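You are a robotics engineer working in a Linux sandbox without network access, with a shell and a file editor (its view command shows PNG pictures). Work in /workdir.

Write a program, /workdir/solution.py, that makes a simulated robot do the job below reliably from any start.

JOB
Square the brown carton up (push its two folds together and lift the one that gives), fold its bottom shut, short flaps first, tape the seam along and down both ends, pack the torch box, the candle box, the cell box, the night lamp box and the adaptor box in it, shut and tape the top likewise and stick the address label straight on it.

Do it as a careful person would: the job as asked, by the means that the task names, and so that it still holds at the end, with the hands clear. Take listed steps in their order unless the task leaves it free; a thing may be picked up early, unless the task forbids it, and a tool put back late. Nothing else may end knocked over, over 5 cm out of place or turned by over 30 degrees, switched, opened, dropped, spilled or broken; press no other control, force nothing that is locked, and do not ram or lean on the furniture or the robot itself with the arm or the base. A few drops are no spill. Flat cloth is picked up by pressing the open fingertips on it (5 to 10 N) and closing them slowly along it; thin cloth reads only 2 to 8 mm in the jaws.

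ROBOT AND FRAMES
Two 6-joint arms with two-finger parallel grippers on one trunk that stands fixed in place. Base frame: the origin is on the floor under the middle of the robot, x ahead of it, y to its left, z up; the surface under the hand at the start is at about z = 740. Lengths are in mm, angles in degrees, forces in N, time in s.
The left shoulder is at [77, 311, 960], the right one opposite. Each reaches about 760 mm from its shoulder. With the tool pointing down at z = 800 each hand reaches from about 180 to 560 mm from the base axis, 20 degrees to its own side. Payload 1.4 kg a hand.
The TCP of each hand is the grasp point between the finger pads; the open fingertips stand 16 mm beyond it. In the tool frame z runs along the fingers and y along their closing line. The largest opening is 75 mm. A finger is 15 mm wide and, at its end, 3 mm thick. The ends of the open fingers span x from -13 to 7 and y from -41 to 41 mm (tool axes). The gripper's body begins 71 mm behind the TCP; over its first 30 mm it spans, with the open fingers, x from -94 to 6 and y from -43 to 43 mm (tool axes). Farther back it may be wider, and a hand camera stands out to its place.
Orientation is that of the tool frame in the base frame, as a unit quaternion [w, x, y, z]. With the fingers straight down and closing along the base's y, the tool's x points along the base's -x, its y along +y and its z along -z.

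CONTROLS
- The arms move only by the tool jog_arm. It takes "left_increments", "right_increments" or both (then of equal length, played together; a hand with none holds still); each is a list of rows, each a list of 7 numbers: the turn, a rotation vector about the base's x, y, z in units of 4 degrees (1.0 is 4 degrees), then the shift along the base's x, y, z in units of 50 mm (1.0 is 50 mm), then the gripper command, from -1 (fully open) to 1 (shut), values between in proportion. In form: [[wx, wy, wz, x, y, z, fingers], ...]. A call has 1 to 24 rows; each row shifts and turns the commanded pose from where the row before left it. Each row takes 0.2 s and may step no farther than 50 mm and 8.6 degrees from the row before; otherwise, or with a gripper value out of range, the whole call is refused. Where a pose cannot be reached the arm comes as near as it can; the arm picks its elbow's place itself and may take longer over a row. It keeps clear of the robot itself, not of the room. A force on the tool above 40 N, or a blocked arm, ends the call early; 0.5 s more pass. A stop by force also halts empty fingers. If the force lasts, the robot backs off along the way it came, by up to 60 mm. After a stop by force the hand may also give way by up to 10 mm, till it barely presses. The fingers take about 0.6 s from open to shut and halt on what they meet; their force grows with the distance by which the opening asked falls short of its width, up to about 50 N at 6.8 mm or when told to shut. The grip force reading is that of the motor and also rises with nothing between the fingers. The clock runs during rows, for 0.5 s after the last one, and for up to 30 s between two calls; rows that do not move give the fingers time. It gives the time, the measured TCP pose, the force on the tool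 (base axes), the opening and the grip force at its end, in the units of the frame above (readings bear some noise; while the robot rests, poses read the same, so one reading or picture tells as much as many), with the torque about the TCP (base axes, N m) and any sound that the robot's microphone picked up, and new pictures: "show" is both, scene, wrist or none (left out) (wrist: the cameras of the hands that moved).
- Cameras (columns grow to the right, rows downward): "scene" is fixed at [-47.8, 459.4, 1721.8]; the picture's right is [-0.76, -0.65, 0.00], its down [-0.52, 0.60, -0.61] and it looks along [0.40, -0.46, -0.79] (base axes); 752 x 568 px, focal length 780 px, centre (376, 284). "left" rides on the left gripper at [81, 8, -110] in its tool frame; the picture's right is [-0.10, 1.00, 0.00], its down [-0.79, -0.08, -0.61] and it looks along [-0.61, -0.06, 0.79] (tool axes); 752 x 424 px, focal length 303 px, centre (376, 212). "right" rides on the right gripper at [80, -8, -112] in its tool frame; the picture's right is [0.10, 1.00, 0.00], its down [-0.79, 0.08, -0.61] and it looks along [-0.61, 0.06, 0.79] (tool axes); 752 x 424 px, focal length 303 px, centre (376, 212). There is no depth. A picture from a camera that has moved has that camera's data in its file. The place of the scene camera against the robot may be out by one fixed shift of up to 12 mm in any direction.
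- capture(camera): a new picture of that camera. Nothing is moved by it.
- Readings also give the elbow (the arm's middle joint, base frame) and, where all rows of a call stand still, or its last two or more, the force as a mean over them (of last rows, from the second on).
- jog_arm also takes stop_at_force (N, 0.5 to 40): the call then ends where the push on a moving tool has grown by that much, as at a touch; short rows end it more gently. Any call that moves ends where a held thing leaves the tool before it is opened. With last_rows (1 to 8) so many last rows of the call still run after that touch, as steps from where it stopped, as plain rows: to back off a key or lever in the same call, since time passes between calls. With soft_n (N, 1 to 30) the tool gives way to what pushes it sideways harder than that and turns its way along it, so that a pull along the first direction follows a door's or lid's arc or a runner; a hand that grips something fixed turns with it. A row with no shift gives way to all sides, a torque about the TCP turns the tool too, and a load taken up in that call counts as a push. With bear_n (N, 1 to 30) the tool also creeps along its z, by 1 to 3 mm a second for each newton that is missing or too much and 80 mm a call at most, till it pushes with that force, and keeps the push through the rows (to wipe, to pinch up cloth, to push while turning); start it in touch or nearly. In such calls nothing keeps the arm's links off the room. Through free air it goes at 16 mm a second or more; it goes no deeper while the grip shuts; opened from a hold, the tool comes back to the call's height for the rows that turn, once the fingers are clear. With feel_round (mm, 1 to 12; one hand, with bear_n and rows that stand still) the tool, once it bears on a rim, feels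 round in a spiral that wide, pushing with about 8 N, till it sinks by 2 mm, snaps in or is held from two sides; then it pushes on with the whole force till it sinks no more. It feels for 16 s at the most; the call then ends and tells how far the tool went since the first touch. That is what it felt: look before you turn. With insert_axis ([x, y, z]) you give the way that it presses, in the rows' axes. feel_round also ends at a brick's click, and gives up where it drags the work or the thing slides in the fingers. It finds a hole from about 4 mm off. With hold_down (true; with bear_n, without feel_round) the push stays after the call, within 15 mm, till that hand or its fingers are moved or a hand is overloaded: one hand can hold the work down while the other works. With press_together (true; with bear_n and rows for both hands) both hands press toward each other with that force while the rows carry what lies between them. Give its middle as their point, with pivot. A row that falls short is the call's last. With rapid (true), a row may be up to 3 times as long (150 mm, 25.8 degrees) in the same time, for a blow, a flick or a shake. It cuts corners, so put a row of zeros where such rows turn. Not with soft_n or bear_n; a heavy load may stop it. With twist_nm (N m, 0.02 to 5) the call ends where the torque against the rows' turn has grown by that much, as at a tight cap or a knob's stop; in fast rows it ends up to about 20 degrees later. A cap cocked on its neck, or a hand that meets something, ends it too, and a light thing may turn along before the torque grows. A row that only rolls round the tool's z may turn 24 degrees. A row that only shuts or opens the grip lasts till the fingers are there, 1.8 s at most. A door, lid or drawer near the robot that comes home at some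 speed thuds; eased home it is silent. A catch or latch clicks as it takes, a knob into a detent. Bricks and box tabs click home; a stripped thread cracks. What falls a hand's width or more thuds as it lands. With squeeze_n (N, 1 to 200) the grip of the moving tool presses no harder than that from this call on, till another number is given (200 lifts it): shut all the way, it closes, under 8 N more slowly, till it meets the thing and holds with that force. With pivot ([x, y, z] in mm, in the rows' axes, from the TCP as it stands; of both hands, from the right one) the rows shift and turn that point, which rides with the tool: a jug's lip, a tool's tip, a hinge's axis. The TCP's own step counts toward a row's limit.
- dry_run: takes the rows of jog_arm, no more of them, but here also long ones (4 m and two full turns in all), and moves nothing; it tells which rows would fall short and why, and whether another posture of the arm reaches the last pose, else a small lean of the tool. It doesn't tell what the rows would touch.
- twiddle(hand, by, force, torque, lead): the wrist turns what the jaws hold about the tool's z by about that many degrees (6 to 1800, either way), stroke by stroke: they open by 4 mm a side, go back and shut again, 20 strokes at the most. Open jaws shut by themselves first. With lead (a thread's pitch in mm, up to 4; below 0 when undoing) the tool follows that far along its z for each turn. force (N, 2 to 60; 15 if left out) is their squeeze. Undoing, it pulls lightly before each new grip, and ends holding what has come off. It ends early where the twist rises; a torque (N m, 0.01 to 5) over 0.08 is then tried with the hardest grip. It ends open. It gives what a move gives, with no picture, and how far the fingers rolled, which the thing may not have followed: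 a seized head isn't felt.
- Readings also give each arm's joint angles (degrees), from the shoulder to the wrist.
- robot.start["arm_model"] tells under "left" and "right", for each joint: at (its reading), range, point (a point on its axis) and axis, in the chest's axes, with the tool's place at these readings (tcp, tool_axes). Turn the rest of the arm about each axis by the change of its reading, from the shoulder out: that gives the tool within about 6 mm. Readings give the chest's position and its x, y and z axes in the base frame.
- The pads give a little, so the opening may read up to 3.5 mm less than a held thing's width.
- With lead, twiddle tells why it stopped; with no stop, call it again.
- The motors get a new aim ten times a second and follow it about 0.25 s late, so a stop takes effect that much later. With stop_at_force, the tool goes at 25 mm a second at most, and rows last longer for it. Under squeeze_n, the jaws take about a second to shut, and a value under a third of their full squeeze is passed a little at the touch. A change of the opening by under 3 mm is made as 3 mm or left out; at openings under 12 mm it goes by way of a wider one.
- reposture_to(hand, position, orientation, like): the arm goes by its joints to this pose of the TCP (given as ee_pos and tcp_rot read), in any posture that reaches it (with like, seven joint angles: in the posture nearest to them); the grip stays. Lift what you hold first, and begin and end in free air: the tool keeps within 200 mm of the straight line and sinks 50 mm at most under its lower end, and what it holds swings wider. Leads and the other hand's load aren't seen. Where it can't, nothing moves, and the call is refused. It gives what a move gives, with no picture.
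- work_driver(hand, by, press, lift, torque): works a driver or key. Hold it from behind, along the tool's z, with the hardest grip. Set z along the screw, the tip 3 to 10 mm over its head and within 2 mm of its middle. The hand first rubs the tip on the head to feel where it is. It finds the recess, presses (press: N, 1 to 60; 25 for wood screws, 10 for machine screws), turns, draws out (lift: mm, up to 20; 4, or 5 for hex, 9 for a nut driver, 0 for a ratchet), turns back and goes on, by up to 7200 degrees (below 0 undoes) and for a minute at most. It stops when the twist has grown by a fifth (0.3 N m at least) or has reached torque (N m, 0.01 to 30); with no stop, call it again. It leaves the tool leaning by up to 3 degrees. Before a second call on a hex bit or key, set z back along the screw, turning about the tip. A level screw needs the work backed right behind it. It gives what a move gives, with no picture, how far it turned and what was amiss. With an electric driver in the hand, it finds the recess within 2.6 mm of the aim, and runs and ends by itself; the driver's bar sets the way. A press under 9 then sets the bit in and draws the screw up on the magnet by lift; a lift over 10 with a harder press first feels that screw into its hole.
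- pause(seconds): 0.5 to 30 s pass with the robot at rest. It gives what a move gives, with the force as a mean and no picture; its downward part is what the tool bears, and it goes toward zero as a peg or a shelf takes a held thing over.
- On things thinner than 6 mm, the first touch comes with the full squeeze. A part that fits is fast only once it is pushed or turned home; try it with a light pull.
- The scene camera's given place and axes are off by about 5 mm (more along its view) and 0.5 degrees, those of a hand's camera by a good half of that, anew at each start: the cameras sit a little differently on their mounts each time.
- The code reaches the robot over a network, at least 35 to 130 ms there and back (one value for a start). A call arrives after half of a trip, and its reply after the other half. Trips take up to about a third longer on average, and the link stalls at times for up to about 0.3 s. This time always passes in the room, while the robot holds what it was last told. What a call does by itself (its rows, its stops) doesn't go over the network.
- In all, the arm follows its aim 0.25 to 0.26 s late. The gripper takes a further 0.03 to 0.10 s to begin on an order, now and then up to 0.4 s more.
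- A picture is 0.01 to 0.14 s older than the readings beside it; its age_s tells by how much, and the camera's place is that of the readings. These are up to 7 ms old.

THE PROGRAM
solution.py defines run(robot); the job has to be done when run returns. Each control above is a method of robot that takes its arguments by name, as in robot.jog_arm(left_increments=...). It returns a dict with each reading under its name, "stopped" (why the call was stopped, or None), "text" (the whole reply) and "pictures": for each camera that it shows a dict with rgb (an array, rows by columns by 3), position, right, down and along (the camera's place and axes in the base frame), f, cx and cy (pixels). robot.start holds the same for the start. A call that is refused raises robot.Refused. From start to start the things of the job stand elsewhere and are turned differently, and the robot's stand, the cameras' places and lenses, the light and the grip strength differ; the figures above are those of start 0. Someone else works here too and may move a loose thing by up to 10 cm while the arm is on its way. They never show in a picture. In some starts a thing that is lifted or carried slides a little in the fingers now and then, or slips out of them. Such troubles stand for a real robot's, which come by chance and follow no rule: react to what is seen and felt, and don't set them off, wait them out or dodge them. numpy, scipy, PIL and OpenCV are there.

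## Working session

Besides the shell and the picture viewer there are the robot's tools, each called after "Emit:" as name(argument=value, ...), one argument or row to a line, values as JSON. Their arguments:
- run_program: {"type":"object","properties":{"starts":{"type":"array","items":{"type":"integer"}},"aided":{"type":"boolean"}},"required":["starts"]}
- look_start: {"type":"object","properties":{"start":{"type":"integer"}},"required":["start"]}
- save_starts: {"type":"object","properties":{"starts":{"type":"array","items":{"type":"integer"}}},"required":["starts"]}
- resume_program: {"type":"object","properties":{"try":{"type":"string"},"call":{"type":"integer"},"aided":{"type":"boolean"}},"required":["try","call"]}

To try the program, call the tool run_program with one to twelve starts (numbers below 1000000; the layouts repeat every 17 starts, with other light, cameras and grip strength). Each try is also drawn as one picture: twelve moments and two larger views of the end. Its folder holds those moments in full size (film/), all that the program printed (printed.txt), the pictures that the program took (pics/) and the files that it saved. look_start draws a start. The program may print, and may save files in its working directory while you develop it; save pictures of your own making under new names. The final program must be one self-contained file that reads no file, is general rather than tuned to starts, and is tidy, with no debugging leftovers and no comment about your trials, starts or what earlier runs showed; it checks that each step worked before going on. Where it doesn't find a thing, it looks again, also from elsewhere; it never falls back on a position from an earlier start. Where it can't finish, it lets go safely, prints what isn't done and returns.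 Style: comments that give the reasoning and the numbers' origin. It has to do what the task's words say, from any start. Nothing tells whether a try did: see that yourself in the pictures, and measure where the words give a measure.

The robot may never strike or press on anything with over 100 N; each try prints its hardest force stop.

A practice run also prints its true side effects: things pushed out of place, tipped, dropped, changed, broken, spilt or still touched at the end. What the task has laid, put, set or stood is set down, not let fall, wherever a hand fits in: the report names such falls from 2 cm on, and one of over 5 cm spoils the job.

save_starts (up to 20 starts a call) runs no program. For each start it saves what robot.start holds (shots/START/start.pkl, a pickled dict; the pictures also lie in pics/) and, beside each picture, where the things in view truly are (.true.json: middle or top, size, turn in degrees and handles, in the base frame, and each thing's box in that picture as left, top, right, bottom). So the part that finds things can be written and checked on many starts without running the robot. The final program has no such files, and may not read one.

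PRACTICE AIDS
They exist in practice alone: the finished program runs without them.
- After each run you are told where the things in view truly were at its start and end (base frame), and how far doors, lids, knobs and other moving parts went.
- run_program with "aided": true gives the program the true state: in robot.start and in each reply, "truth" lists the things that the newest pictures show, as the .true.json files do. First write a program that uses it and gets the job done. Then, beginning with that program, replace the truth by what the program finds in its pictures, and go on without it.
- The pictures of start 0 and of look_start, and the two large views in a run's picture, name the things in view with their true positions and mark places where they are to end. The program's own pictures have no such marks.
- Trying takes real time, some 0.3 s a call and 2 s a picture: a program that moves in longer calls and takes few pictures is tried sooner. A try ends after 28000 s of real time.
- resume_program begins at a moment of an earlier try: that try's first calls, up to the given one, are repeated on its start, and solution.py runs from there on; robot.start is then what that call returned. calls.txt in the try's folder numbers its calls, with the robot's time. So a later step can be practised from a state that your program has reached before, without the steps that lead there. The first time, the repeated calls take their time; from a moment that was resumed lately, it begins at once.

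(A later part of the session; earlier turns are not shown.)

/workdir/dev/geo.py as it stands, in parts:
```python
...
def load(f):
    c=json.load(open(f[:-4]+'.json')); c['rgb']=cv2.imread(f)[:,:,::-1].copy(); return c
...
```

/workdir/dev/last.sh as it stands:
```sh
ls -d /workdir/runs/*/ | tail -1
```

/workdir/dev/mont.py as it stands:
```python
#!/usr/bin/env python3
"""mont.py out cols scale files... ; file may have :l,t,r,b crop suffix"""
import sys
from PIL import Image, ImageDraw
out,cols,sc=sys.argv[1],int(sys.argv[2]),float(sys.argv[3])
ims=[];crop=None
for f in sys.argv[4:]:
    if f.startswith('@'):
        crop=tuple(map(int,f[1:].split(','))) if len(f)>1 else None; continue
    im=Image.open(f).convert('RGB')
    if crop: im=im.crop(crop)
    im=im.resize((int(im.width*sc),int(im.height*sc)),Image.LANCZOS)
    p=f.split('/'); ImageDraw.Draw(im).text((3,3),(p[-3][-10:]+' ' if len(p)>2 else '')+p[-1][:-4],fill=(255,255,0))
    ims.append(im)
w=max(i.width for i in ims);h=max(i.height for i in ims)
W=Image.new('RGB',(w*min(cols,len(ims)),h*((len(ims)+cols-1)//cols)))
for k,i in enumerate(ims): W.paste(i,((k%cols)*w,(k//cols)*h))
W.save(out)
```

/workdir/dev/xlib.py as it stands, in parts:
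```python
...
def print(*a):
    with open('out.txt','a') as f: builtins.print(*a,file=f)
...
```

Emit:
run_program(
  starts=[5],
  aided=true,
)

```text
start 5: the program ran to its end; ended at 46 s after 17 calls; force stops 0; side effects: parcel back is still touched; parcel left is still touched; parcel gun is still touched; picture: runs/011_start5/film.png
truly, at the start (base frame, mm): brown carton middle [410.0, 35.0, 742.0], turned -90.0 degrees; torch box middle [402.0, 399.0, 759.0], turned -8.0 degrees; brown carton inside top [365.0, 35.0, 818.0], turned -90.0 degrees; candle box middle [284.0, 288.0, 755.0], turned 93.0 degrees; cell box middle [648.0, 256.0, 752.0], turned -21.0 degrees; night lamp box middle [490.0, 240.0, 760.0], turned -4.0 degrees; adaptor box middle [606.0, 55.0, 760.0], turned -100.0 degrees; address label middle [630.0, -210.0, 815.0], turned -90.0 degrees; brown carton back bottom flap middle [321.0, -115.0, 751.0], turned to 0.0 degrees (shut 90.0, open 0.0); brown carton front bottom flap middle [321.0, 35.0, 742.0], turned to 0.0 degrees (shut 90.0, open 0.0); brown carton left bottom flap middle [325.0, 70.0, 748.0], turned to 0.0 degrees (shut 90.0, open 0.0); brown carton back wall middle [410.0, -115.0, 751.0], turned to 178.0 degrees (shut 90.0, open 0.0); brown carton left wall middle [410.0, 70.0, 748.0], turned to 2.0 degrees (shut 90.0, open 0.0); brown carton back top flap middle [499.0, -115.0, 751.0], turned to 0.0 degrees (shut 90.0, open 0.0); brown carton front top flap middle [499.0, 35.0, 742.0], turned to 0.0 degrees (shut 90.0, open 0.0); brown carton left top flap middle [495.0, 70.0, 748.0], turned to 0.0 degrees (shut 90.0, open 0.0)
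truly, at the end (base frame, mm): brown carton middle [414.0, 23.0, 742.0], turned -95.0 degrees; torch box middle [402.0, 399.0, 759.0], turned -8.0 degrees; brown carton inside top [369.0, 27.0, 818.0], turned -95.0 degrees; candle box middle [284.0, 288.0, 755.0], turned 93.0 degrees; cell box middle [648.0, 256.0, 752.0], turned -21.0 degrees; night lamp box middle [490.0, 240.0, 760.0], turned -4.0 degrees; adaptor box middle [606.0, 55.0, 760.0], turned -100.0 degrees; address label middle [630.0, -210.0, 815.0], turned -90.0 degrees; brown carton left wall middle [417.0, 58.0, 748.0], turned to 2.0 degrees (shut 90.0, open 0.0); brown carton front bottom flap middle [325.0, 31.0, 742.0], turned to 0.1 degrees (shut 90.0, open 0.0); brown carton left bottom flap middle [333.0, 66.0, 748.0], turned to 0.0 degrees (shut 90.0, open 0.0); brown carton back wall middle [400.0, -126.0, 751.0], turned to 178.0 degrees (shut 90.0, open 0.0); brown carton front top flap middle [502.0, 14.0, 742.0], turned to 0.0 degrees (shut 90.0, open 0.0); red tape gun middle [402.0, -187.0, 916.0], turned 173.0 degrees; brown carton left top flap middle [502.0, 50.0, 748.0], turned to 0.0 degrees (shut 90.0, open 0.0); brown carton back bottom flap middle [311.0, -118.0, 751.0], turned to 0.5 degrees (shut 90.0, open 0.0)
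truly, parts that move: brown carton back bottom flap turns from 90 (shut) to 0 (open) degrees: 0 at the start, 0 to 0.5 on the way, 0.5 at the end; brown carton front bottom flap turns from 90 (shut) to 0 (open) degrees: 0 at the start, 0 to 0.1 on the way, 0.1 at the end; brown carton left bottom flap turns from 90 (shut) to 0 (open) degrees: 0 at the start, 0 to 0 on the way, 0 at the end; brown carton back wall turns from 90 (shut) to 0 (open) degrees: 178 at the start, 178 to 178 on the way, 178 at the end; brown carton left wall turns from 90 (shut) to 0 (open) degrees: 2 at the start, 2 to 2 on the way, 2 at the end; brown carton back top flap turns from 90 (shut) to 0 (open) degrees: 0 at the start, 0 to 0 on the way, 0 at the end; brown carton front top flap turns from 90 (shut) to 0 (open) degrees: 0 at the start, 0 to 0 on the way, 0 at the end; brown carton left top flap turns from 90 (shut) to 0 (open) degrees: 0 at the start, 0 to 0 on the way, 0 at the end
```

```bash
cd $(sh /workdir/dev/last.sh); cat out.txt; cd pics; /workdir/dev/mont.py /tmp/a.png 3 1 @120,0,640,330 $(ls *left.png | tail -9)
```

```text
#5 grip r p 364,-372,766 e 1,0,2 0,0,0 F 0,0,0 w 21.8 
#7 up r p 427,-150,991 e -3,-3,-22 -5,4,-1 F 1,-1,-4 w 21.8 
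   T red tape gun:[476.0, -142.0, 935.0] yaw 7.0 tilt 87
#8 hover r p 426,-150,972 e -3,-3,-21 -5,4,0 F -2,1,-2 w 21.8 
    roller [ 502.9 -151.   766.6] [-0.14, 0.31, -0.01]
#9 press r p 439,-148,939 e 9,-2,1 -2,-5,0 F 1,0,-1 w 21.8 
    roller [ 545.8 -137.6  748.2] [-0.03, -0.33, -0.1]
#10 pull r p 401,-163,927 e 21,-7,-11 -3,-12,1 F 7,-1,-3 w 21.8 
    roller [ 530.8 -155.7  749.9] [-0.04, -0.78, -0.2]
#11 pull r p 342,-166,944 e 10,1,6 1,-8,1 F 3,0,2 w 21.8 
    roller [ 457.5 -143.9  758.9] [0.05, -0.63, 0.01]
#12 lift r p 297,-173,994 e -6,0,-19 -3,4,1 F 0,0,-5 w 21.8 
    roller [ 373.1 -166.5  788.9] [-0.04, 0.31, 0.0]
#13 down r p 291,-176,955 e 8,2,12 3,-5,0 F 1,0,5 w 21.8 
    roller [ 398.4 -150.8  766.2] [0.02, -0.46, -0.02]
#14 tilt r p 348,-165,988 e 14,1,24 6,-8,-2 F -1,0,6 w 21.8 
    roller [ 377.8 -146.7  771.2] [0.08, -0.64, -0.1]
#15 tilt r p 404,-148,976 e 6,5,26 5,5,-5 F -2,2,6 w 21.8 
    roller [ 311.7 -144.2  777.3] [0.14, 0.41, -0.08]
#16 tilt r p 471,-190,933 e 7,3,21 5,4,-3 F 1,2,4 w 21.8 
    roller [ 322.  -147.7  777.6] [0.25, 0.5, -0.15]
#17 off r p 419,-190,1003 e 0,1,-20 -3,1,1 F 2,0,-4 w 21.8 
    roller [ 307.3 -186.5  815.1] [0.02, -0.14, 0.01]
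   T {'name': 'red tape gun', 'centre': [402.0, -187.0, 916.0], 'size': [307.0, 125.0, 58.0], 'yaw': 173.0, 'tilt': 89, 'foot_top_z': [750.0, 1082.0], 'handles': [[416.0, -188.0, 1010.0]]}
```

View /tmp/a.png

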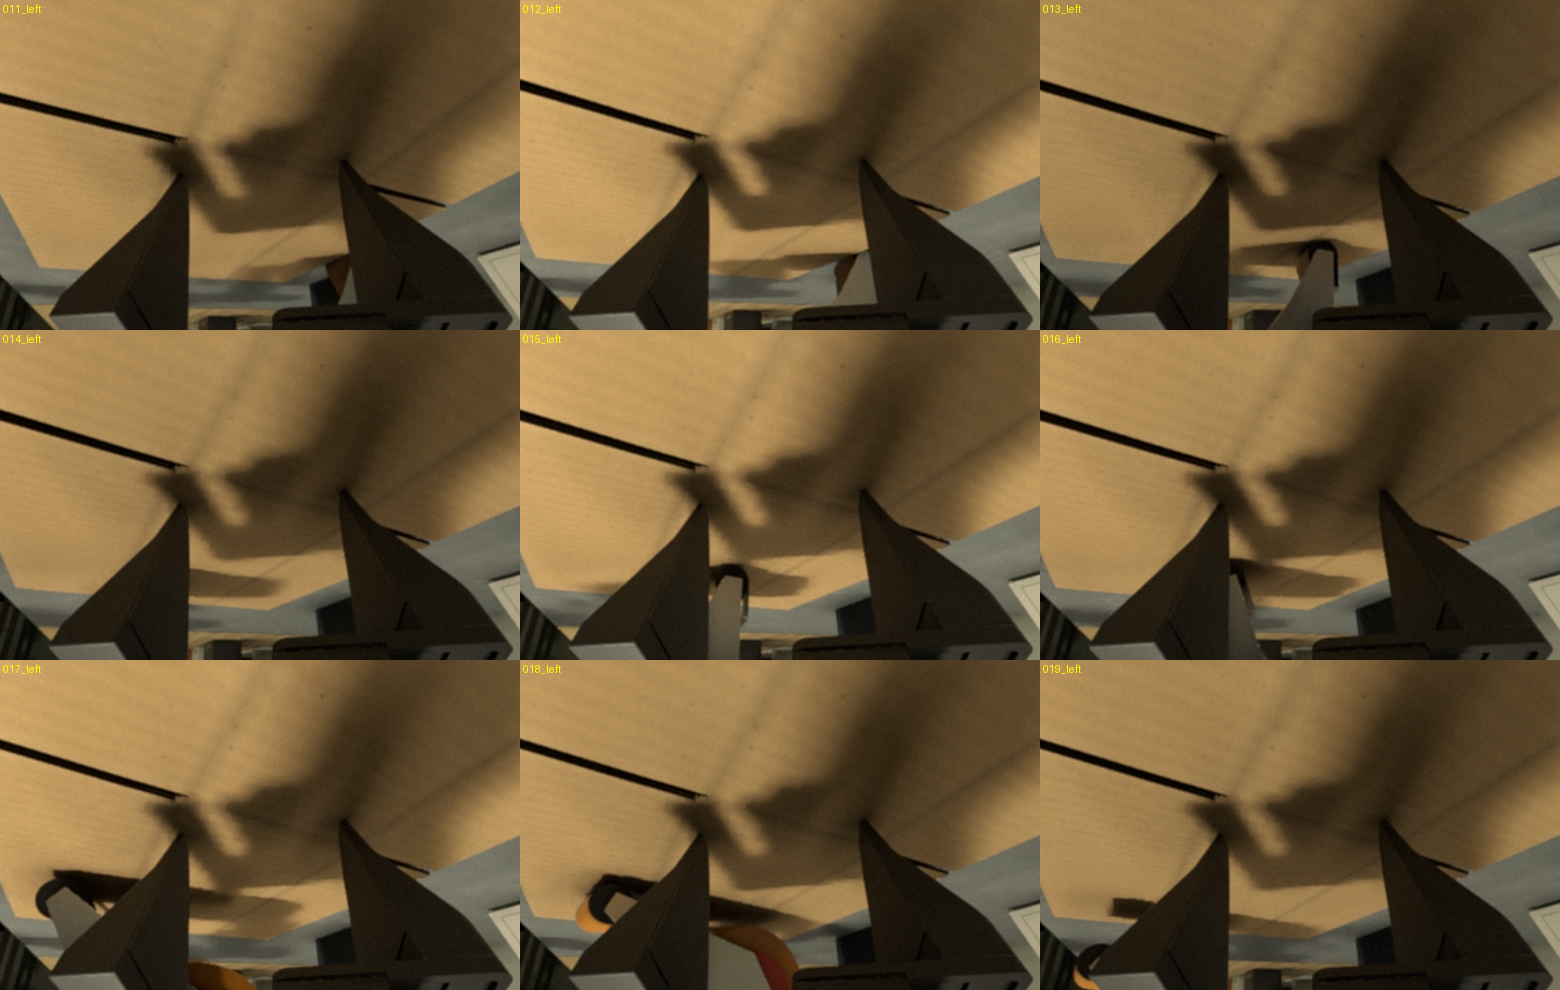

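```bash
cd /workdir; ls dev runs; cat dev/xlib.py; cat dev/e7.py
```

```text
dev:
cal1.py
cal2.py
cal3.py
cal3b.py
e1.py
e2.py
e3.py
e4.py
e5.py
e6.py
e7.py
geo.py
kin.py
last.sh
mk.sh
mont.py
off5.py
xlib.py

runs:
002_start6
003_start6
004_start6
005_start5
005_start6
005_start9
006_start6
007_start6
008_start6
009_start5
010_start5
011_start5
import pickle, time
np.set_printoptions(precision=1, suppress=True, linewidth=170)
OFF={'left':np.array([-1.48,0.52,-0.2,2.27,0.83,-2.5]),'right':np.array([0.3,-1.13,1.07,-1.92,-0.96,2.82])}
def true_of(h,p,R): return fk(h,ik(h,p,R)[0]+OFF[h])
def read_of(h,p,R): return fk(h,ik(h,p,R)[0]-OFF[h])
class X:
    def __init__(s, robot):
        s.r = robot; s.last = robot.start; s.log=[]
        s.cmd = {h: s.pose(h) for h in SIDES}
        s.grip = {h: 1 - 2 * s.last[h + '_width'] / 75. if s.last[h+'_finger_force']<3 else 1. for h in SIDES}
    def pose(s, h): return true_of(h,np.array(s.last[h + '_ee_pos'], float), from_quat(s.last[h + '_tcp_rot']))
    def rep(s, tag='', hands=SIDES):
        for h in hands:
            p, R = s.pose(h)
            I=lambda v:','.join(str(int(round(a))) for a in v); print(f"#{len(s.log)} {tag} {h[0]} p", I(p), 'e', I(p - s.cmd[h][0]), I(rotvec(R @ s.cmd[h][1].T)), 'F', I(s.last[h + '_contact_force']), 'w', s.last[h + '_width'], 'STOP' if s.last['stopped'] else '')
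    def go(s, left=None, right=None, gl=None, gr=None, v=150, w=35, hold=0, tag='', **kw):
        paths = {'left': left, 'right': right}
        for h, g in (('left', gl), ('right', gr)):
            if g is not None: s.grip[h] = float(np.clip(1 - 2 * g / 75., -1, 1))
            if paths[h] is None and g is not None: paths[h] = s.cmd[h]
        paths = {h: (p if isinstance(p, list) else [p]) for h, p in paths.items() if p is not None}
        rows = {h: [] for h in paths}
        for k in range(max(len(p) for p in paths.values())):
            d = {}
            for h in paths:
                p, R = paths[h][min(k, len(paths[h]) - 1)]
                p = np.asarray(p, float)
                m = ik(h, p, R)
                if m[1] < 0: print('!! IK', h, p, m)
                a=read_of(h,*s.cmd[h]); b=read_of(h,p,R); d[h] = (b[0]-a[0], rotvec(b[1] @ a[1].T)); s.cmd[h] = (p, R)
            n = max(1, int(np.ceil(max(max(np.linalg.norm(a) / (v * .2), np.linalg.norm(b) / (w * .2)) for a, b in d.values())-1e-6)))
            for h in paths: rows[h] += [[*map(float, d[h][1] / n / 4), *map(float, d[h][0] / n / 50), s.grip[h]]] * n
        for h in paths: rows[h] += [[0, 0, 0, 0, 0, 0, s.grip[h]]] * hold
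        n = len(next(iter(rows.values()))); show = kw.pop('show', None)
        for i in range(0, n, 24):
            a = {h + '_increments': r[i:i + 24] for h, r in rows.items()}
            if show and i + 24 >= n: a['show'] = show
            s.last = s.r.jog_arm(**a, **kw)
            s.log.append(dict(tag=tag, cmd=dict(s.cmd), **{k: v for k, v in s.last.items() if k != 'pictures'}))
            for l in s.last['text'].split('\n'):
                if not l.startswith(('left_','right_','chest','time','left joints allow','right joints allow','truth','stops so')): print('  >>',l[:300])
            if 'out of reach' in s.last['text'] and not s.last['stopped']: s.last['stopped']='short'
            if s.last['stopped']: break
        if tag or s.last['stopped']: s.rep(tag, list(paths))
        if s.last['stopped']:
            s.sync(list(paths))
        return s.last
    def sync(s, hands=SIDES):
        st=s.last['stopped']
        s.last=s.r.jog_arm(**{h+'_increments':[[0,0,0,0,0,0,s.grip[h]]]*4 for h in hands}); s.log.append(dict(tag='sync'))
        for h in hands:
            q=ik(h,*s.pose(h))[0]; s.cmd[h]=fk(h,q-np.degrees(jacobian(h,q).T@np.r_[s.last[h+'_contact_force'],s.last[h+'_moment']]/KP))
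        s.last['stopped']=st
    def truth(s, rep=None, pat=''):
        rep = rep or s.last
        T = {t['name']: t for t in rep.get('truth', [])}
        if pat is not None:
            for n, t in T.items():
                if pat in n: print('   T', {k: v for k, v in t.items() if k not in ('box', 'moves', 'shut_open')})
        return T
    def save(s): pickle.dump(s.log, open('log.pkl', 'wb'))
CAM = {'left': (np.array([81., 8, -110]), np.array([[-.1, 1, 0], [-.79, -.08, -.61], [-.61, -.06, .79]]).T),
       'right': (np.array([80., -8, -112]), np.array([[.1, 1, 0], [-.79, .08, -.61], [-.61, .06, .79]]).T)}
def cam_pose(h, target, dist, az, el, spin=0, aim=(0,-0.35)):
    """tool pose whose camera looks at target from direction az (deg, direction of view), el (down)"""
    R = rz(az) @ ry(el - 71.7) @ DOWN
    c, C = CAM[h]
    d = R @ C @ unit([aim[0], aim[1], 1])
    R = rot(d, spin) @ R
    return np.array(target) - d * dist - R @ c, R
import builtins
def print(*a):
    with open('out.txt','a') as f: builtins.print(*a,file=f)
def brief(x, rep=None, pat='carton'):
    T=x.truth(rep,None); o=[]
    for n,t in sorted(T.items()):
        if pat not in n or 'leaflet' in n or 'inside' in n: continue
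        if 'now' in t: o.append('' if abs(t['now'])<.5 or 'back wall' in n else ''.join(w[0] for w in n.split()[2:])+f"={t['now']:.1f}")
        else: o.append(f"{n}:{t['centre']} yaw {t['yaw']} tilt {t['tilt']}")
    print('   T',' '.join(filter(None,o))); return T
def jpath(x,h,P,n=None):
    q0=ik(h,*x.cmd[h])[0]; q1=ik(h,*P)[0]; n=n or max(1,int(np.abs(q1-q0).max()/12)+1)
    return [fk(h,q0+(q1-q0)*(k+1)/n) for k in range(n)]
def tip(p,R,at=(0,0,16.)): return (np.asarray(p,float)-R@at,R)
KP=np.array([80,80,80,10,10,10.])
def push(h,P,F,at=(0,0,16.)):
    q=ik(h,*P)[0]; return fk(h,q+np.degrees(jacobian(h,q,at)[:3].T@F/KP))
def settle(x,n=2,**T):
    for i in range(n):
        x.go(**{h:(x.cmd[h][0]+(P[0]-x.pose(h)[0]),x.cmd[h][1]) for h,P in T.items()})
ROLLER=np.array([234,-39,0.])
def gunpose(roller,az,phi,gp,gR):
    G=rz(az)@ry(phi)@rx(90); return np.asarray(roller,float)+G@(gp-ROLLER),G@gR
def run(robot):
    x = X(robot)
    H=np.array([346,-372,769.]);G=rz(2);gR=ry(-25)@DOWN;gp=np.array([20,0,-2.])
    RL=rz(-60)@ry(-25)@DOWN
    x.go(right=jpath(x,'right',(H+G@gp+[0,0,90],G@gR)),left=tip([400,-10,800],RL))
    x.go(right=(H+G@gp,G@gR),left=tip([400,-10,725],RL),v=80);settle(x,right=(H+G@gp,G@gR))
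    x.go(gr=0,hold=5,tag='grip')
    p,R=x.pose('right');gp=G.T@(p-H);gp[1]=0
    x.go(right=(H+G@gp+[0,0,170],G@gR))
    az=12;d=rz(az)[:,0];r0=np.array([520,-130,752+12.])
    P=lambda s,z,phi:gunpose(r0-d*s+[0,0,z],az,phi,gp,gR)
    x.go(right=jpath(x,'right',P(0,50,55)),tag='up',show='scene');brief(x,pat='gun')
    def st(tag,*a):
        x.go(right=P(*a),left=x.cmd['left'],v=40,w=15,hold=3,show='both');x.rep(tag,['right']);p,R=x.pose('right');print('    roller',p+R@gR.T@(ROLLER-gp),x.last['right_moment'])
    st('hover',0,30,55);st('press',0,-25,55);st('pull',50,-25,55);st('pull',100,-25,55);st('lift',130,50,55);st('down',150,-20,55)
    st('tilt',190,-20,80);st('tilt',200,-20,100);az=-10;st('tilt',200,-20,120);st('off',215,70,110)
    x.truth(pat='tape');x.save()
```

```bash
cd /workdir; cat dev/kin.py; ls runs/011_start5 runs/011_start5/pics runs/011_start5/film; cat runs/011_start5/out.txt | head -80
```

```text
import numpy as np
from scipy.spatial.transform import Rotation

SIDES = ("left", "right")
def unit(v):
    v = np.asarray(v, float); return v / np.linalg.norm(v)
def rot(axis, deg):
    return Rotation.from_rotvec(unit(axis) * np.radians(deg)).as_matrix()
def rx(d):
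    c, s = np.cos(np.radians(d)), np.sin(np.radians(d)); return np.array([[1, 0, 0], [0, c, -s], [0, s, c]])
def ry(d):
    c, s = np.cos(np.radians(d)), np.sin(np.radians(d)); return np.array([[c, 0, s], [0, 1, 0], [-s, 0, c]])
def rz(d):
    c, s = np.cos(np.radians(d)), np.sin(np.radians(d)); return np.array([[c, -s, 0], [s, c, 0], [0, 0, 1]])
def rotvec(R):
    return np.degrees(Rotation.from_matrix(R).as_rotvec())
def from_rotvec(v):
    return Rotation.from_rotvec(np.radians(v)).as_matrix()
def from_quat(q):
    return Rotation.from_quat([q[1], q[2], q[3], q[0]]).as_matrix()
def to_quat(R):
    q = Rotation.from_matrix(R).as_quat(); return [float(q[3]), float(q[0]), float(q[1]), float(q[2])]
DOWN = np.diag([-1.0, 1.0, -1.0])
def fk_model(m, q, chest=np.array([0,0,960.])):
    R = np.eye(3); t = np.zeros(3)
    for i in range(7):
        if i == 2: continue
        Ri = rot(m['axis'][i], q[i] - m['at'][i]); p = np.array(m['point'][i])
        t = t + R @ (p - Ri @ p); R = R @ Ri
    return chest + t + R @ np.array(m['tcp']), R @ np.array(m['tool_axes']).T

SIGN = {"left": -1.0, "right": 1.0}
LIMITS = np.array([[-148, 173], [-88, 118], [2, 175], [-88, 88], [2, 178], [-118, 118]], float)
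TOOL0 = np.array([[0, 0, 1.0], [0, 1, 0], [-1, 0, 0]])
def arm_base(side):
    return np.array([60.0, -300.0 * SIGN[side], 960.0])
def fk(side, q, links=False):
    s = SIGN[side]
    R = rz(s * q[0]); shoulder = arm_base(side) + R @ [20.0, 0, 0]
    R = R @ ry(q[1]); elbow = shoulder + R @ [0, 0, 264.0]
    R = R @ ry(q[2] - 90); wrist = elbow + R @ [245.0, 0, 60.0]
    R = R @ ry(q[3]); centre = wrist + R @ [74.0, 0, 0]
    R = R @ rz(-s * (q[4] - 90)) @ rx(s * q[5]) @ TOOL0
    p = centre + R @ [44.0, 0, 166.3]
    return (p, R, [shoulder, elbow, wrist, centre]) if links else (p, R)
def ik(side, p, R):
    """joint angles and the margin (deg) to the nearest joint limit (<0: out of reach)"""
    s = SIGN[side]
    c = np.asarray(p, float) - R @ [44.0, 0, 166.3] - arm_base(side)
    az = np.degrees(np.arctan2(c[1], c[0]))
    M = rz(-az) @ R @ TOOL0.T
    yaw = np.degrees(np.arcsin(np.clip(M[1, 0], -1, 1)))
    pitch = np.degrees(np.arctan2(-M[2, 0], M[0, 0]))
    if pitch < -120: pitch += 360
    roll = np.degrees(np.arctan2(-M[1, 2], M[1, 1]))
    r = np.hypot(c[0], c[1]) - 20 - 74 * np.cos(np.radians(pitch))
    h = c[2] + 74 * np.sin(np.radians(pitch))
    a, b, d = 264.0, np.hypot(245, 60), np.hypot(r, h)
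    over = max(0.0, d - (a + b))
    bend = np.degrees(np.arccos(np.clip((d * d - a * a - b * b) / (2 * a * b), -1, 1)))
    q1 = np.degrees(np.arctan2(r, h) - np.arctan2(b * np.sin(np.radians(bend)), a + b * np.cos(np.radians(bend))))
    q2 = bend + np.degrees(np.arctan2(60, 245))
    q = np.array([s * az, q1, q2, pitch + 90 - q1 - q2, 90 - s * yaw, s * roll])
    margin = min((q - LIMITS[:, 0]).min(), (LIMITS[:, 1] - q).min(), bend - 8 - over)
    return q, margin
def tool(z, x=None, y=None):
    z = unit(z)
    if x is not None:
        x = unit(np.asarray(x, float) - z * np.dot(x, z)); y = np.cross(z, x)
    else:
        y = unit(np.asarray(y, float) - z * np.dot(y, z)); x = np.cross(y, z)
    return np.column_stack([x, y, z])
def jacobian(side, q, at=(0, 0, 0)):
    p, R = fk(side, q); J = np.zeros((6, 6))
    for i in range(6):
        p2, R2 = fk(side, q + np.eye(6)[i] * .01)
        J[:3, i] = (p2 + R2 @ at - p - R @ at) / 1000 / np.radians(.01); J[3:, i] = rotvec(R2 @ R.T) / .01
    return J
runs/011_start5:
calls.txt
film
film.png
log.pkl
out.txt
pics
printed.txt
solution.py

runs/011_start5/film:
00_0s.png
01_5s.png
02_17s.png
03_19s.png
04_21s.png
05_24s.png
06_30s.png
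07_33s.png
08_36s.png
09_39s.png
10_46s.png
11_46s.png

runs/011_start5/pics:
000_left.json
000_left.png
000_right.json
000_right.png
000_scene.json
000_scene.png
009_scene.json
009_scene.png
010_left.json
010_left.png
010_right.json
010_right.png
010_scene.json
010_scene.png
011_left.json
011_left.png
011_right.json
011_right.png
011_scene.json
011_scene.png
012_left.json
012_left.png
012_right.json
012_right.png
012_scene.json
012_scene.png
013_left.json
013_left.png
013_right.json
013_right.png
013_scene.json
013_scene.png
014_left.json
014_left.png
014_right.json
014_right.png
014_scene.json
014_scene.png
015_left.json
015_left.png
015_right.json
015_right.png
015_scene.json
015_scene.png
016_left.json
016_left.png
016_right.json
016_right.png
016_scene.json
016_scene.png
017_left.json
017_left.png
017_right.json
017_right.png
017_scene.json
017_scene.png
018_left.json
018_left.png
018_right.json
018_right.png
018_scene.json
018_scene.png
019_left.json
019_left.png
019_right.json
019_right.png
019_scene.json
019_scene.png
#5 grip r p 364,-372,766 e 1,0,2 0,0,0 F 0,0,0 w 21.8 
#7 up r p 427,-150,991 e -3,-3,-22 -5,4,-1 F 1,-1,-4 w 21.8 
   T red tape gun:[476.0, -142.0, 935.0] yaw 7.0 tilt 87
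#8 hover r p 426,-150,972 e -3,-3,-21 -5,4,0 F -2,1,-2 w 21.8 
    roller [ 502.9 -151.   766.6] [-0.14, 0.31, -0.01]
#9 press r p 439,-148,939 e 9,-2,1 -2,-5,0 F 1,0,-1 w 21.8 
    roller [ 545.8 -137.6  748.2] [-0.03, -0.33, -0.1]
#10 pull r p 401,-163,927 e 21,-7,-11 -3,-12,1 F 7,-1,-3 w 21.8 
    roller [ 530.8 -155.7  749.9] [-0.04, -0.78, -0.2]
#11 pull r p 342,-166,944 e 10,1,6 1,-8,1 F 3,0,2 w 21.8 
    roller [ 457.5 -143.9  758.9] [0.05, -0.63, 0.01]
#12 lift r p 297,-173,994 e -6,0,-19 -3,4,1 F 0,0,-5 w 21.8 
    roller [ 373.1 -166.5  788.9] [-0.04, 0.31, 0.0]
#13 down r p 291,-176,955 e 8,2,12 3,-5,0 F 1,0,5 w 21.8 
    roller [ 398.4 -150.8  766.2] [0.02, -0.46, -0.02]
#14 tilt r p 348,-165,988 e 14,1,24 6,-8,-2 F -1,0,6 w 21.8 
    roller [ 377.8 -146.7  771.2] [0.08, -0.64, -0.1]
#15 tilt r p 404,-148,976 e 6,5,26 5,5,-5 F -2,2,6 w 21.8 
    roller [ 311.7 -144.2  777.3] [0.14, 0.41, -0.08]
#16 tilt r p 471,-190,933 e 7,3,21 5,4,-3 F 1,2,4 w 21.8 
    roller [ 322.  -147.7  777.6] [0.25, 0.5, -0.15]
#17 off r p 419,-190,1003 e 0,1,-20 -3,1,1 F 2,0,-4 w 21.8 
    roller [ 307.3 -186.5  815.1] [0.02, -0.14, 0.01]
   T {'name': 'red tape gun', 'centre': [402.0, -187.0, 916.0], 'size': [307.0, 125.0, 58.0], 'yaw': 173.0, 'tilt': 89, 'foot_top_z': [750.0, 1082.0], 'handles': [[416.0, -188.0, 1010.0]]}
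```

```bash
cd /workdir; cat runs/011_start5/printed.txt | head -50; python3 -c "
import pickle
L=pickle.load(open('runs/011_start5/log.pkl','rb'))
for l in L:
    if 'text' in l:
        print(l['tag'], [k for k in l.keys() if k not in ('text','truth','cmd')][-6:], [t['name'] for t in l.get('truth',[]) if 'tape' in t['name']])
print(L[9]['text'])
"; python3 dev/mont.py /tmp/m.png 3 0.8 runs/011_start5/pics/01{0,1,2,3,4,6}_scene.png
```

```text
 ['right_joint angles', 'right_elbow', "left joints allow a turn about the tool's z of", "right joints allow a turn about the tool's z of", 'chest position', 'chest axes'] ['red tape gun']
 ['right_joint angles', 'right_elbow', "left joints allow a turn about the tool's z of", "right joints allow a turn about the tool's z of", 'chest position', 'chest axes'] ['red tape gun']
 ['right_finger_force', 'right_joint angles', 'right_elbow', "right joints allow a turn about the tool's z of", 'chest position', 'chest axes'] ['red tape gun']
 ['right_finger_force', 'right_joint angles', 'right_elbow', "right joints allow a turn about the tool's z of", 'chest position', 'chest axes'] ['red tape gun']
grip ['right_finger_force', 'right_joint angles', 'right_elbow', "right joints allow a turn about the tool's z of", 'chest position', 'chest axes'] ['red tape gun']
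 ['right_finger_force', 'right_joint angles', 'right_elbow', "right joints allow a turn about the tool's z of", 'chest position', 'chest axes'] ['red tape gun']
up ['right_finger_force', 'right_joint angles', 'right_elbow', "right joints allow a turn about the tool's z of", 'chest position', 'chest axes'] ['red tape gun']
 ['right_joint angles', 'right_elbow', "left joints allow a turn about the tool's z of", "right joints allow a turn about the tool's z of", 'chest position', 'chest axes'] ['red tape gun']
 ['right_joint angles', 'right_elbow', "left joints allow a turn about the tool's z of", "right joints allow a turn about the tool's z of", 'chest position', 'chest axes'] ['red tape gun']
 ['right_joint angles', 'right_elbow', "left joints allow a turn about the tool's z of", "right joints allow a turn about the tool's z of", 'chest position', 'chest axes'] ['red tape gun']
 ['right_joint angles', 'right_elbow', "left joints allow a turn about the tool's z of", "right joints allow a turn about the tool's z of", 'chest position', 'chest axes'] ['red tape gun']
 ['right_joint angles', 'right_elbow', "left joints allow a turn about the tool's z of", "right joints allow a turn about the tool's z of", 'chest position', 'chest axes'] ['red tape gun']
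 ['right_joint angles', 'right_elbow', "left joints allow a turn about the tool's z of", "right joints allow a turn about the tool's z of", 'chest position', 'chest axes'] ['red tape gun']
 ['right_joint angles', 'right_elbow', "left joints allow a turn about the tool's z of", "right joints allow a turn about the tool's z of", 'chest position', 'chest axes'] ['red tape gun']
 ['right_joint angles', 'right_elbow', "left joints allow a turn about the tool's z of", "right joints allow a turn about the tool's z of", 'chest position', 'chest axes'] ['red tape gun']
 ['right_joint angles', 'right_elbow', "left joints allow a turn about the tool's z of", "right joints allow a turn about the tool's z of", 'chest position', 'chest axes'] ['red tape gun']
 ['right_joint angles', 'right_elbow', "left joints allow a turn about the tool's z of", "right joints allow a turn about the tool's z of", 'chest position', 'chest axes'] ['red tape gun']
time: 23.9
left_ee_pos: [397.8, -13.4, 767.2]
left_tcp_rot: [0.19, 0.488, 0.841, -0.134]
left_contact_force: [-4.8, 3.8, 11.7]
left_mean force: [-3.64, 3.67, 11.8]
left_moment: [0.0, 0.21, -0.16]
left_width: 75.0
left_finger_force: 0.1
left_joint angles: [40.5, 42.2, 0.0, 98.8, 14.2, 79.1, -17.4]
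left_elbow: [209.9, 171.9, 1154.9]
right_ee_pos: [395.1, -161.8, 929.9]
right_tcp_rot: [-0.148, 0.319, 0.765, 0.539]
right_contact_force: [7.4, -1.1, -3.2]
right_mean force: [7.1, -0.41, -3.78]
right_moment: [-0.04, -0.78, -0.2]
right_width: 21.8
right_finger_force: 54.2
right_joint angles: [-4.8, 27.6, 0.0, 113.6, 32.9, 22.1, 44.4]
right_elbow: [202.2, -312.0, 1194.0]
left joints allow a turn about the tool's z of: [100.0, -140.0]
right joints allow a turn about the tool's z of: [70.0, -180.0]
chest position: [-0.1, 0.1, 960.0]
chest axes: [[1.0, 0.0, 0.0001], [0.0, 1.0, -0.0001], [-0.0001, 0.0001, 1.0]]
```

View /tmp/m.png

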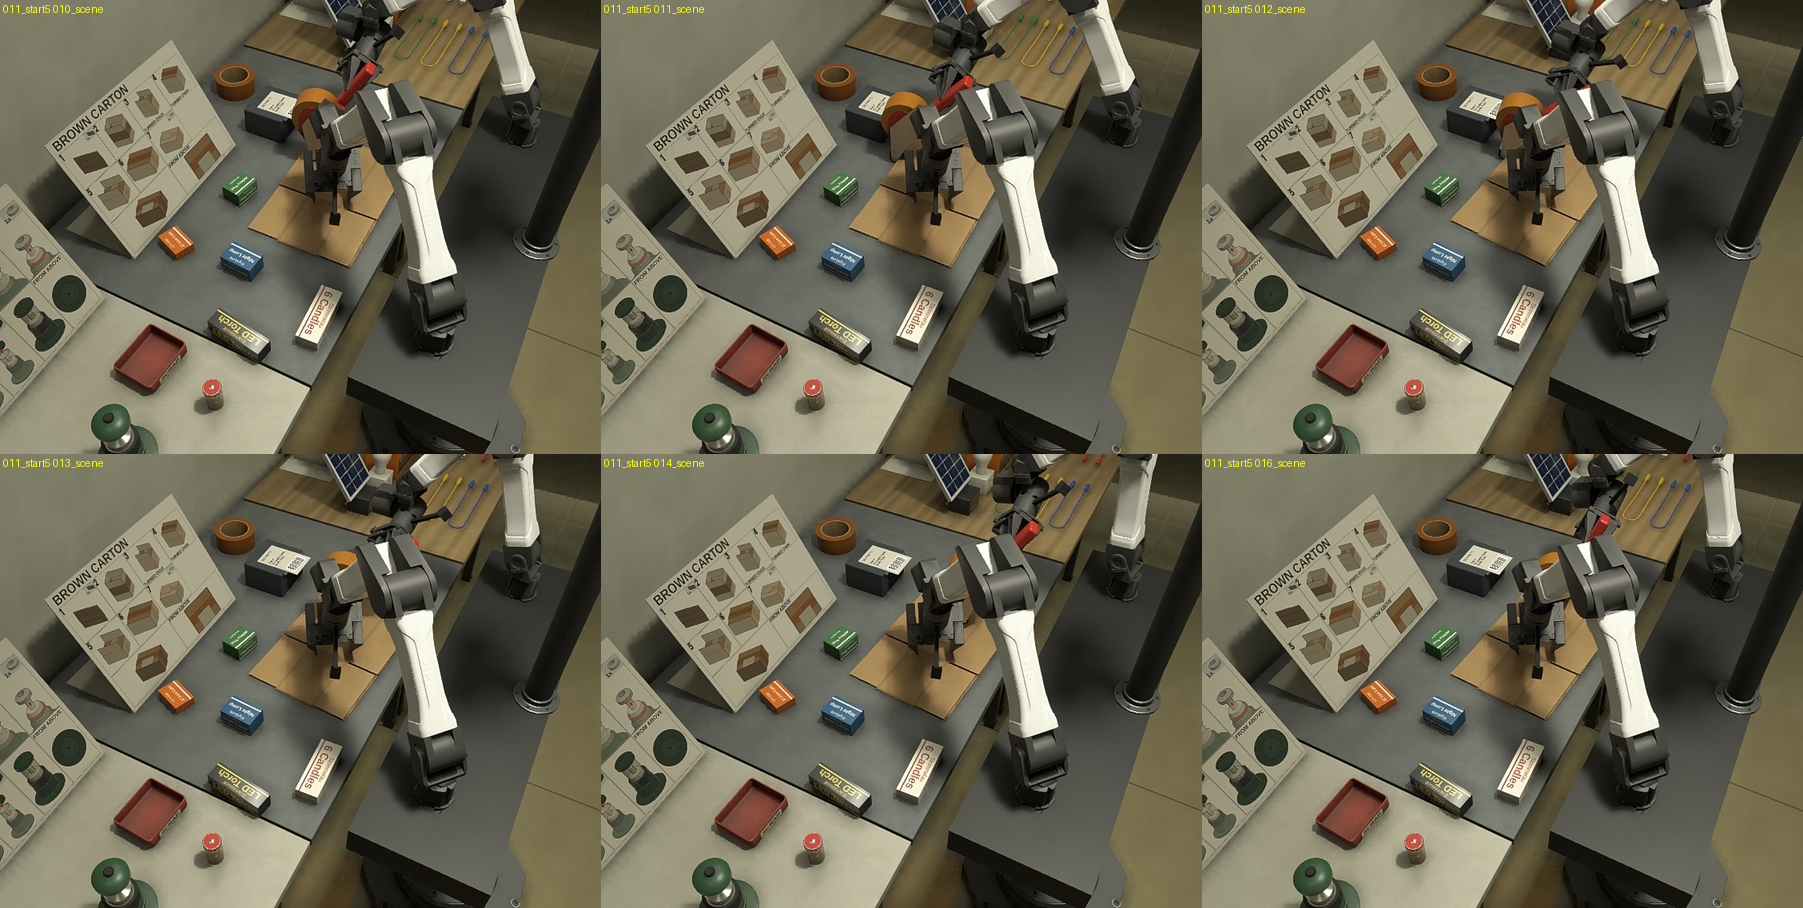

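```bash
cd /workdir; python3 dev/mont.py /tmp/m.png 3 0.85 runs/011_start5/pics/01{0,1,2,3,5,6,7,8,9}_right.png; ls runs/002_start6/pics runs/003_start6/pics runs/004_start6/pics | grep png | tr '\n' ' '; ls /tmp/*.png
```

```text
000_left.png 000_right.png 000_scene.png 001_right.png 005_right.png 007_right.png 009_right.png 011_right.png 011_scene.png 012_right.png 013_right.png 014_right.png 014_scene.png 015_left.png 000_left.png 000_right.png 000_scene.png 001_right.png 002_right.png 003_right.png 003_scene.png 004_right.png 004_scene.png 005_right.png 005_scene.png 006_left.png 006_scene.png 007_left.png 007_scene.png 008_left.png 008_scene.png 009_left.png 009_scene.png 010_left.png 010_scene.png 000_left.png 000_right.png 000_scene.png 001_left.png 001_right.png 001_scene.png 002_left.png 002_right.png 002_scene.png 003_scene.png 004_scene.png 005_scene.png 006_scene.png 007_scene.png 008_scene.png 009_left.png 009_right.png 009_scene.png 010_scene.png 011_scene.png 012_scene.png 013_left.png 013_right.png 013_scene.png 014_scene.png 015_scene.png 018_scene.png /tmp/a.png
/tmp/m.png
/tmp/m0.png
/tmp/m1.png
/tmp/m2.png
```

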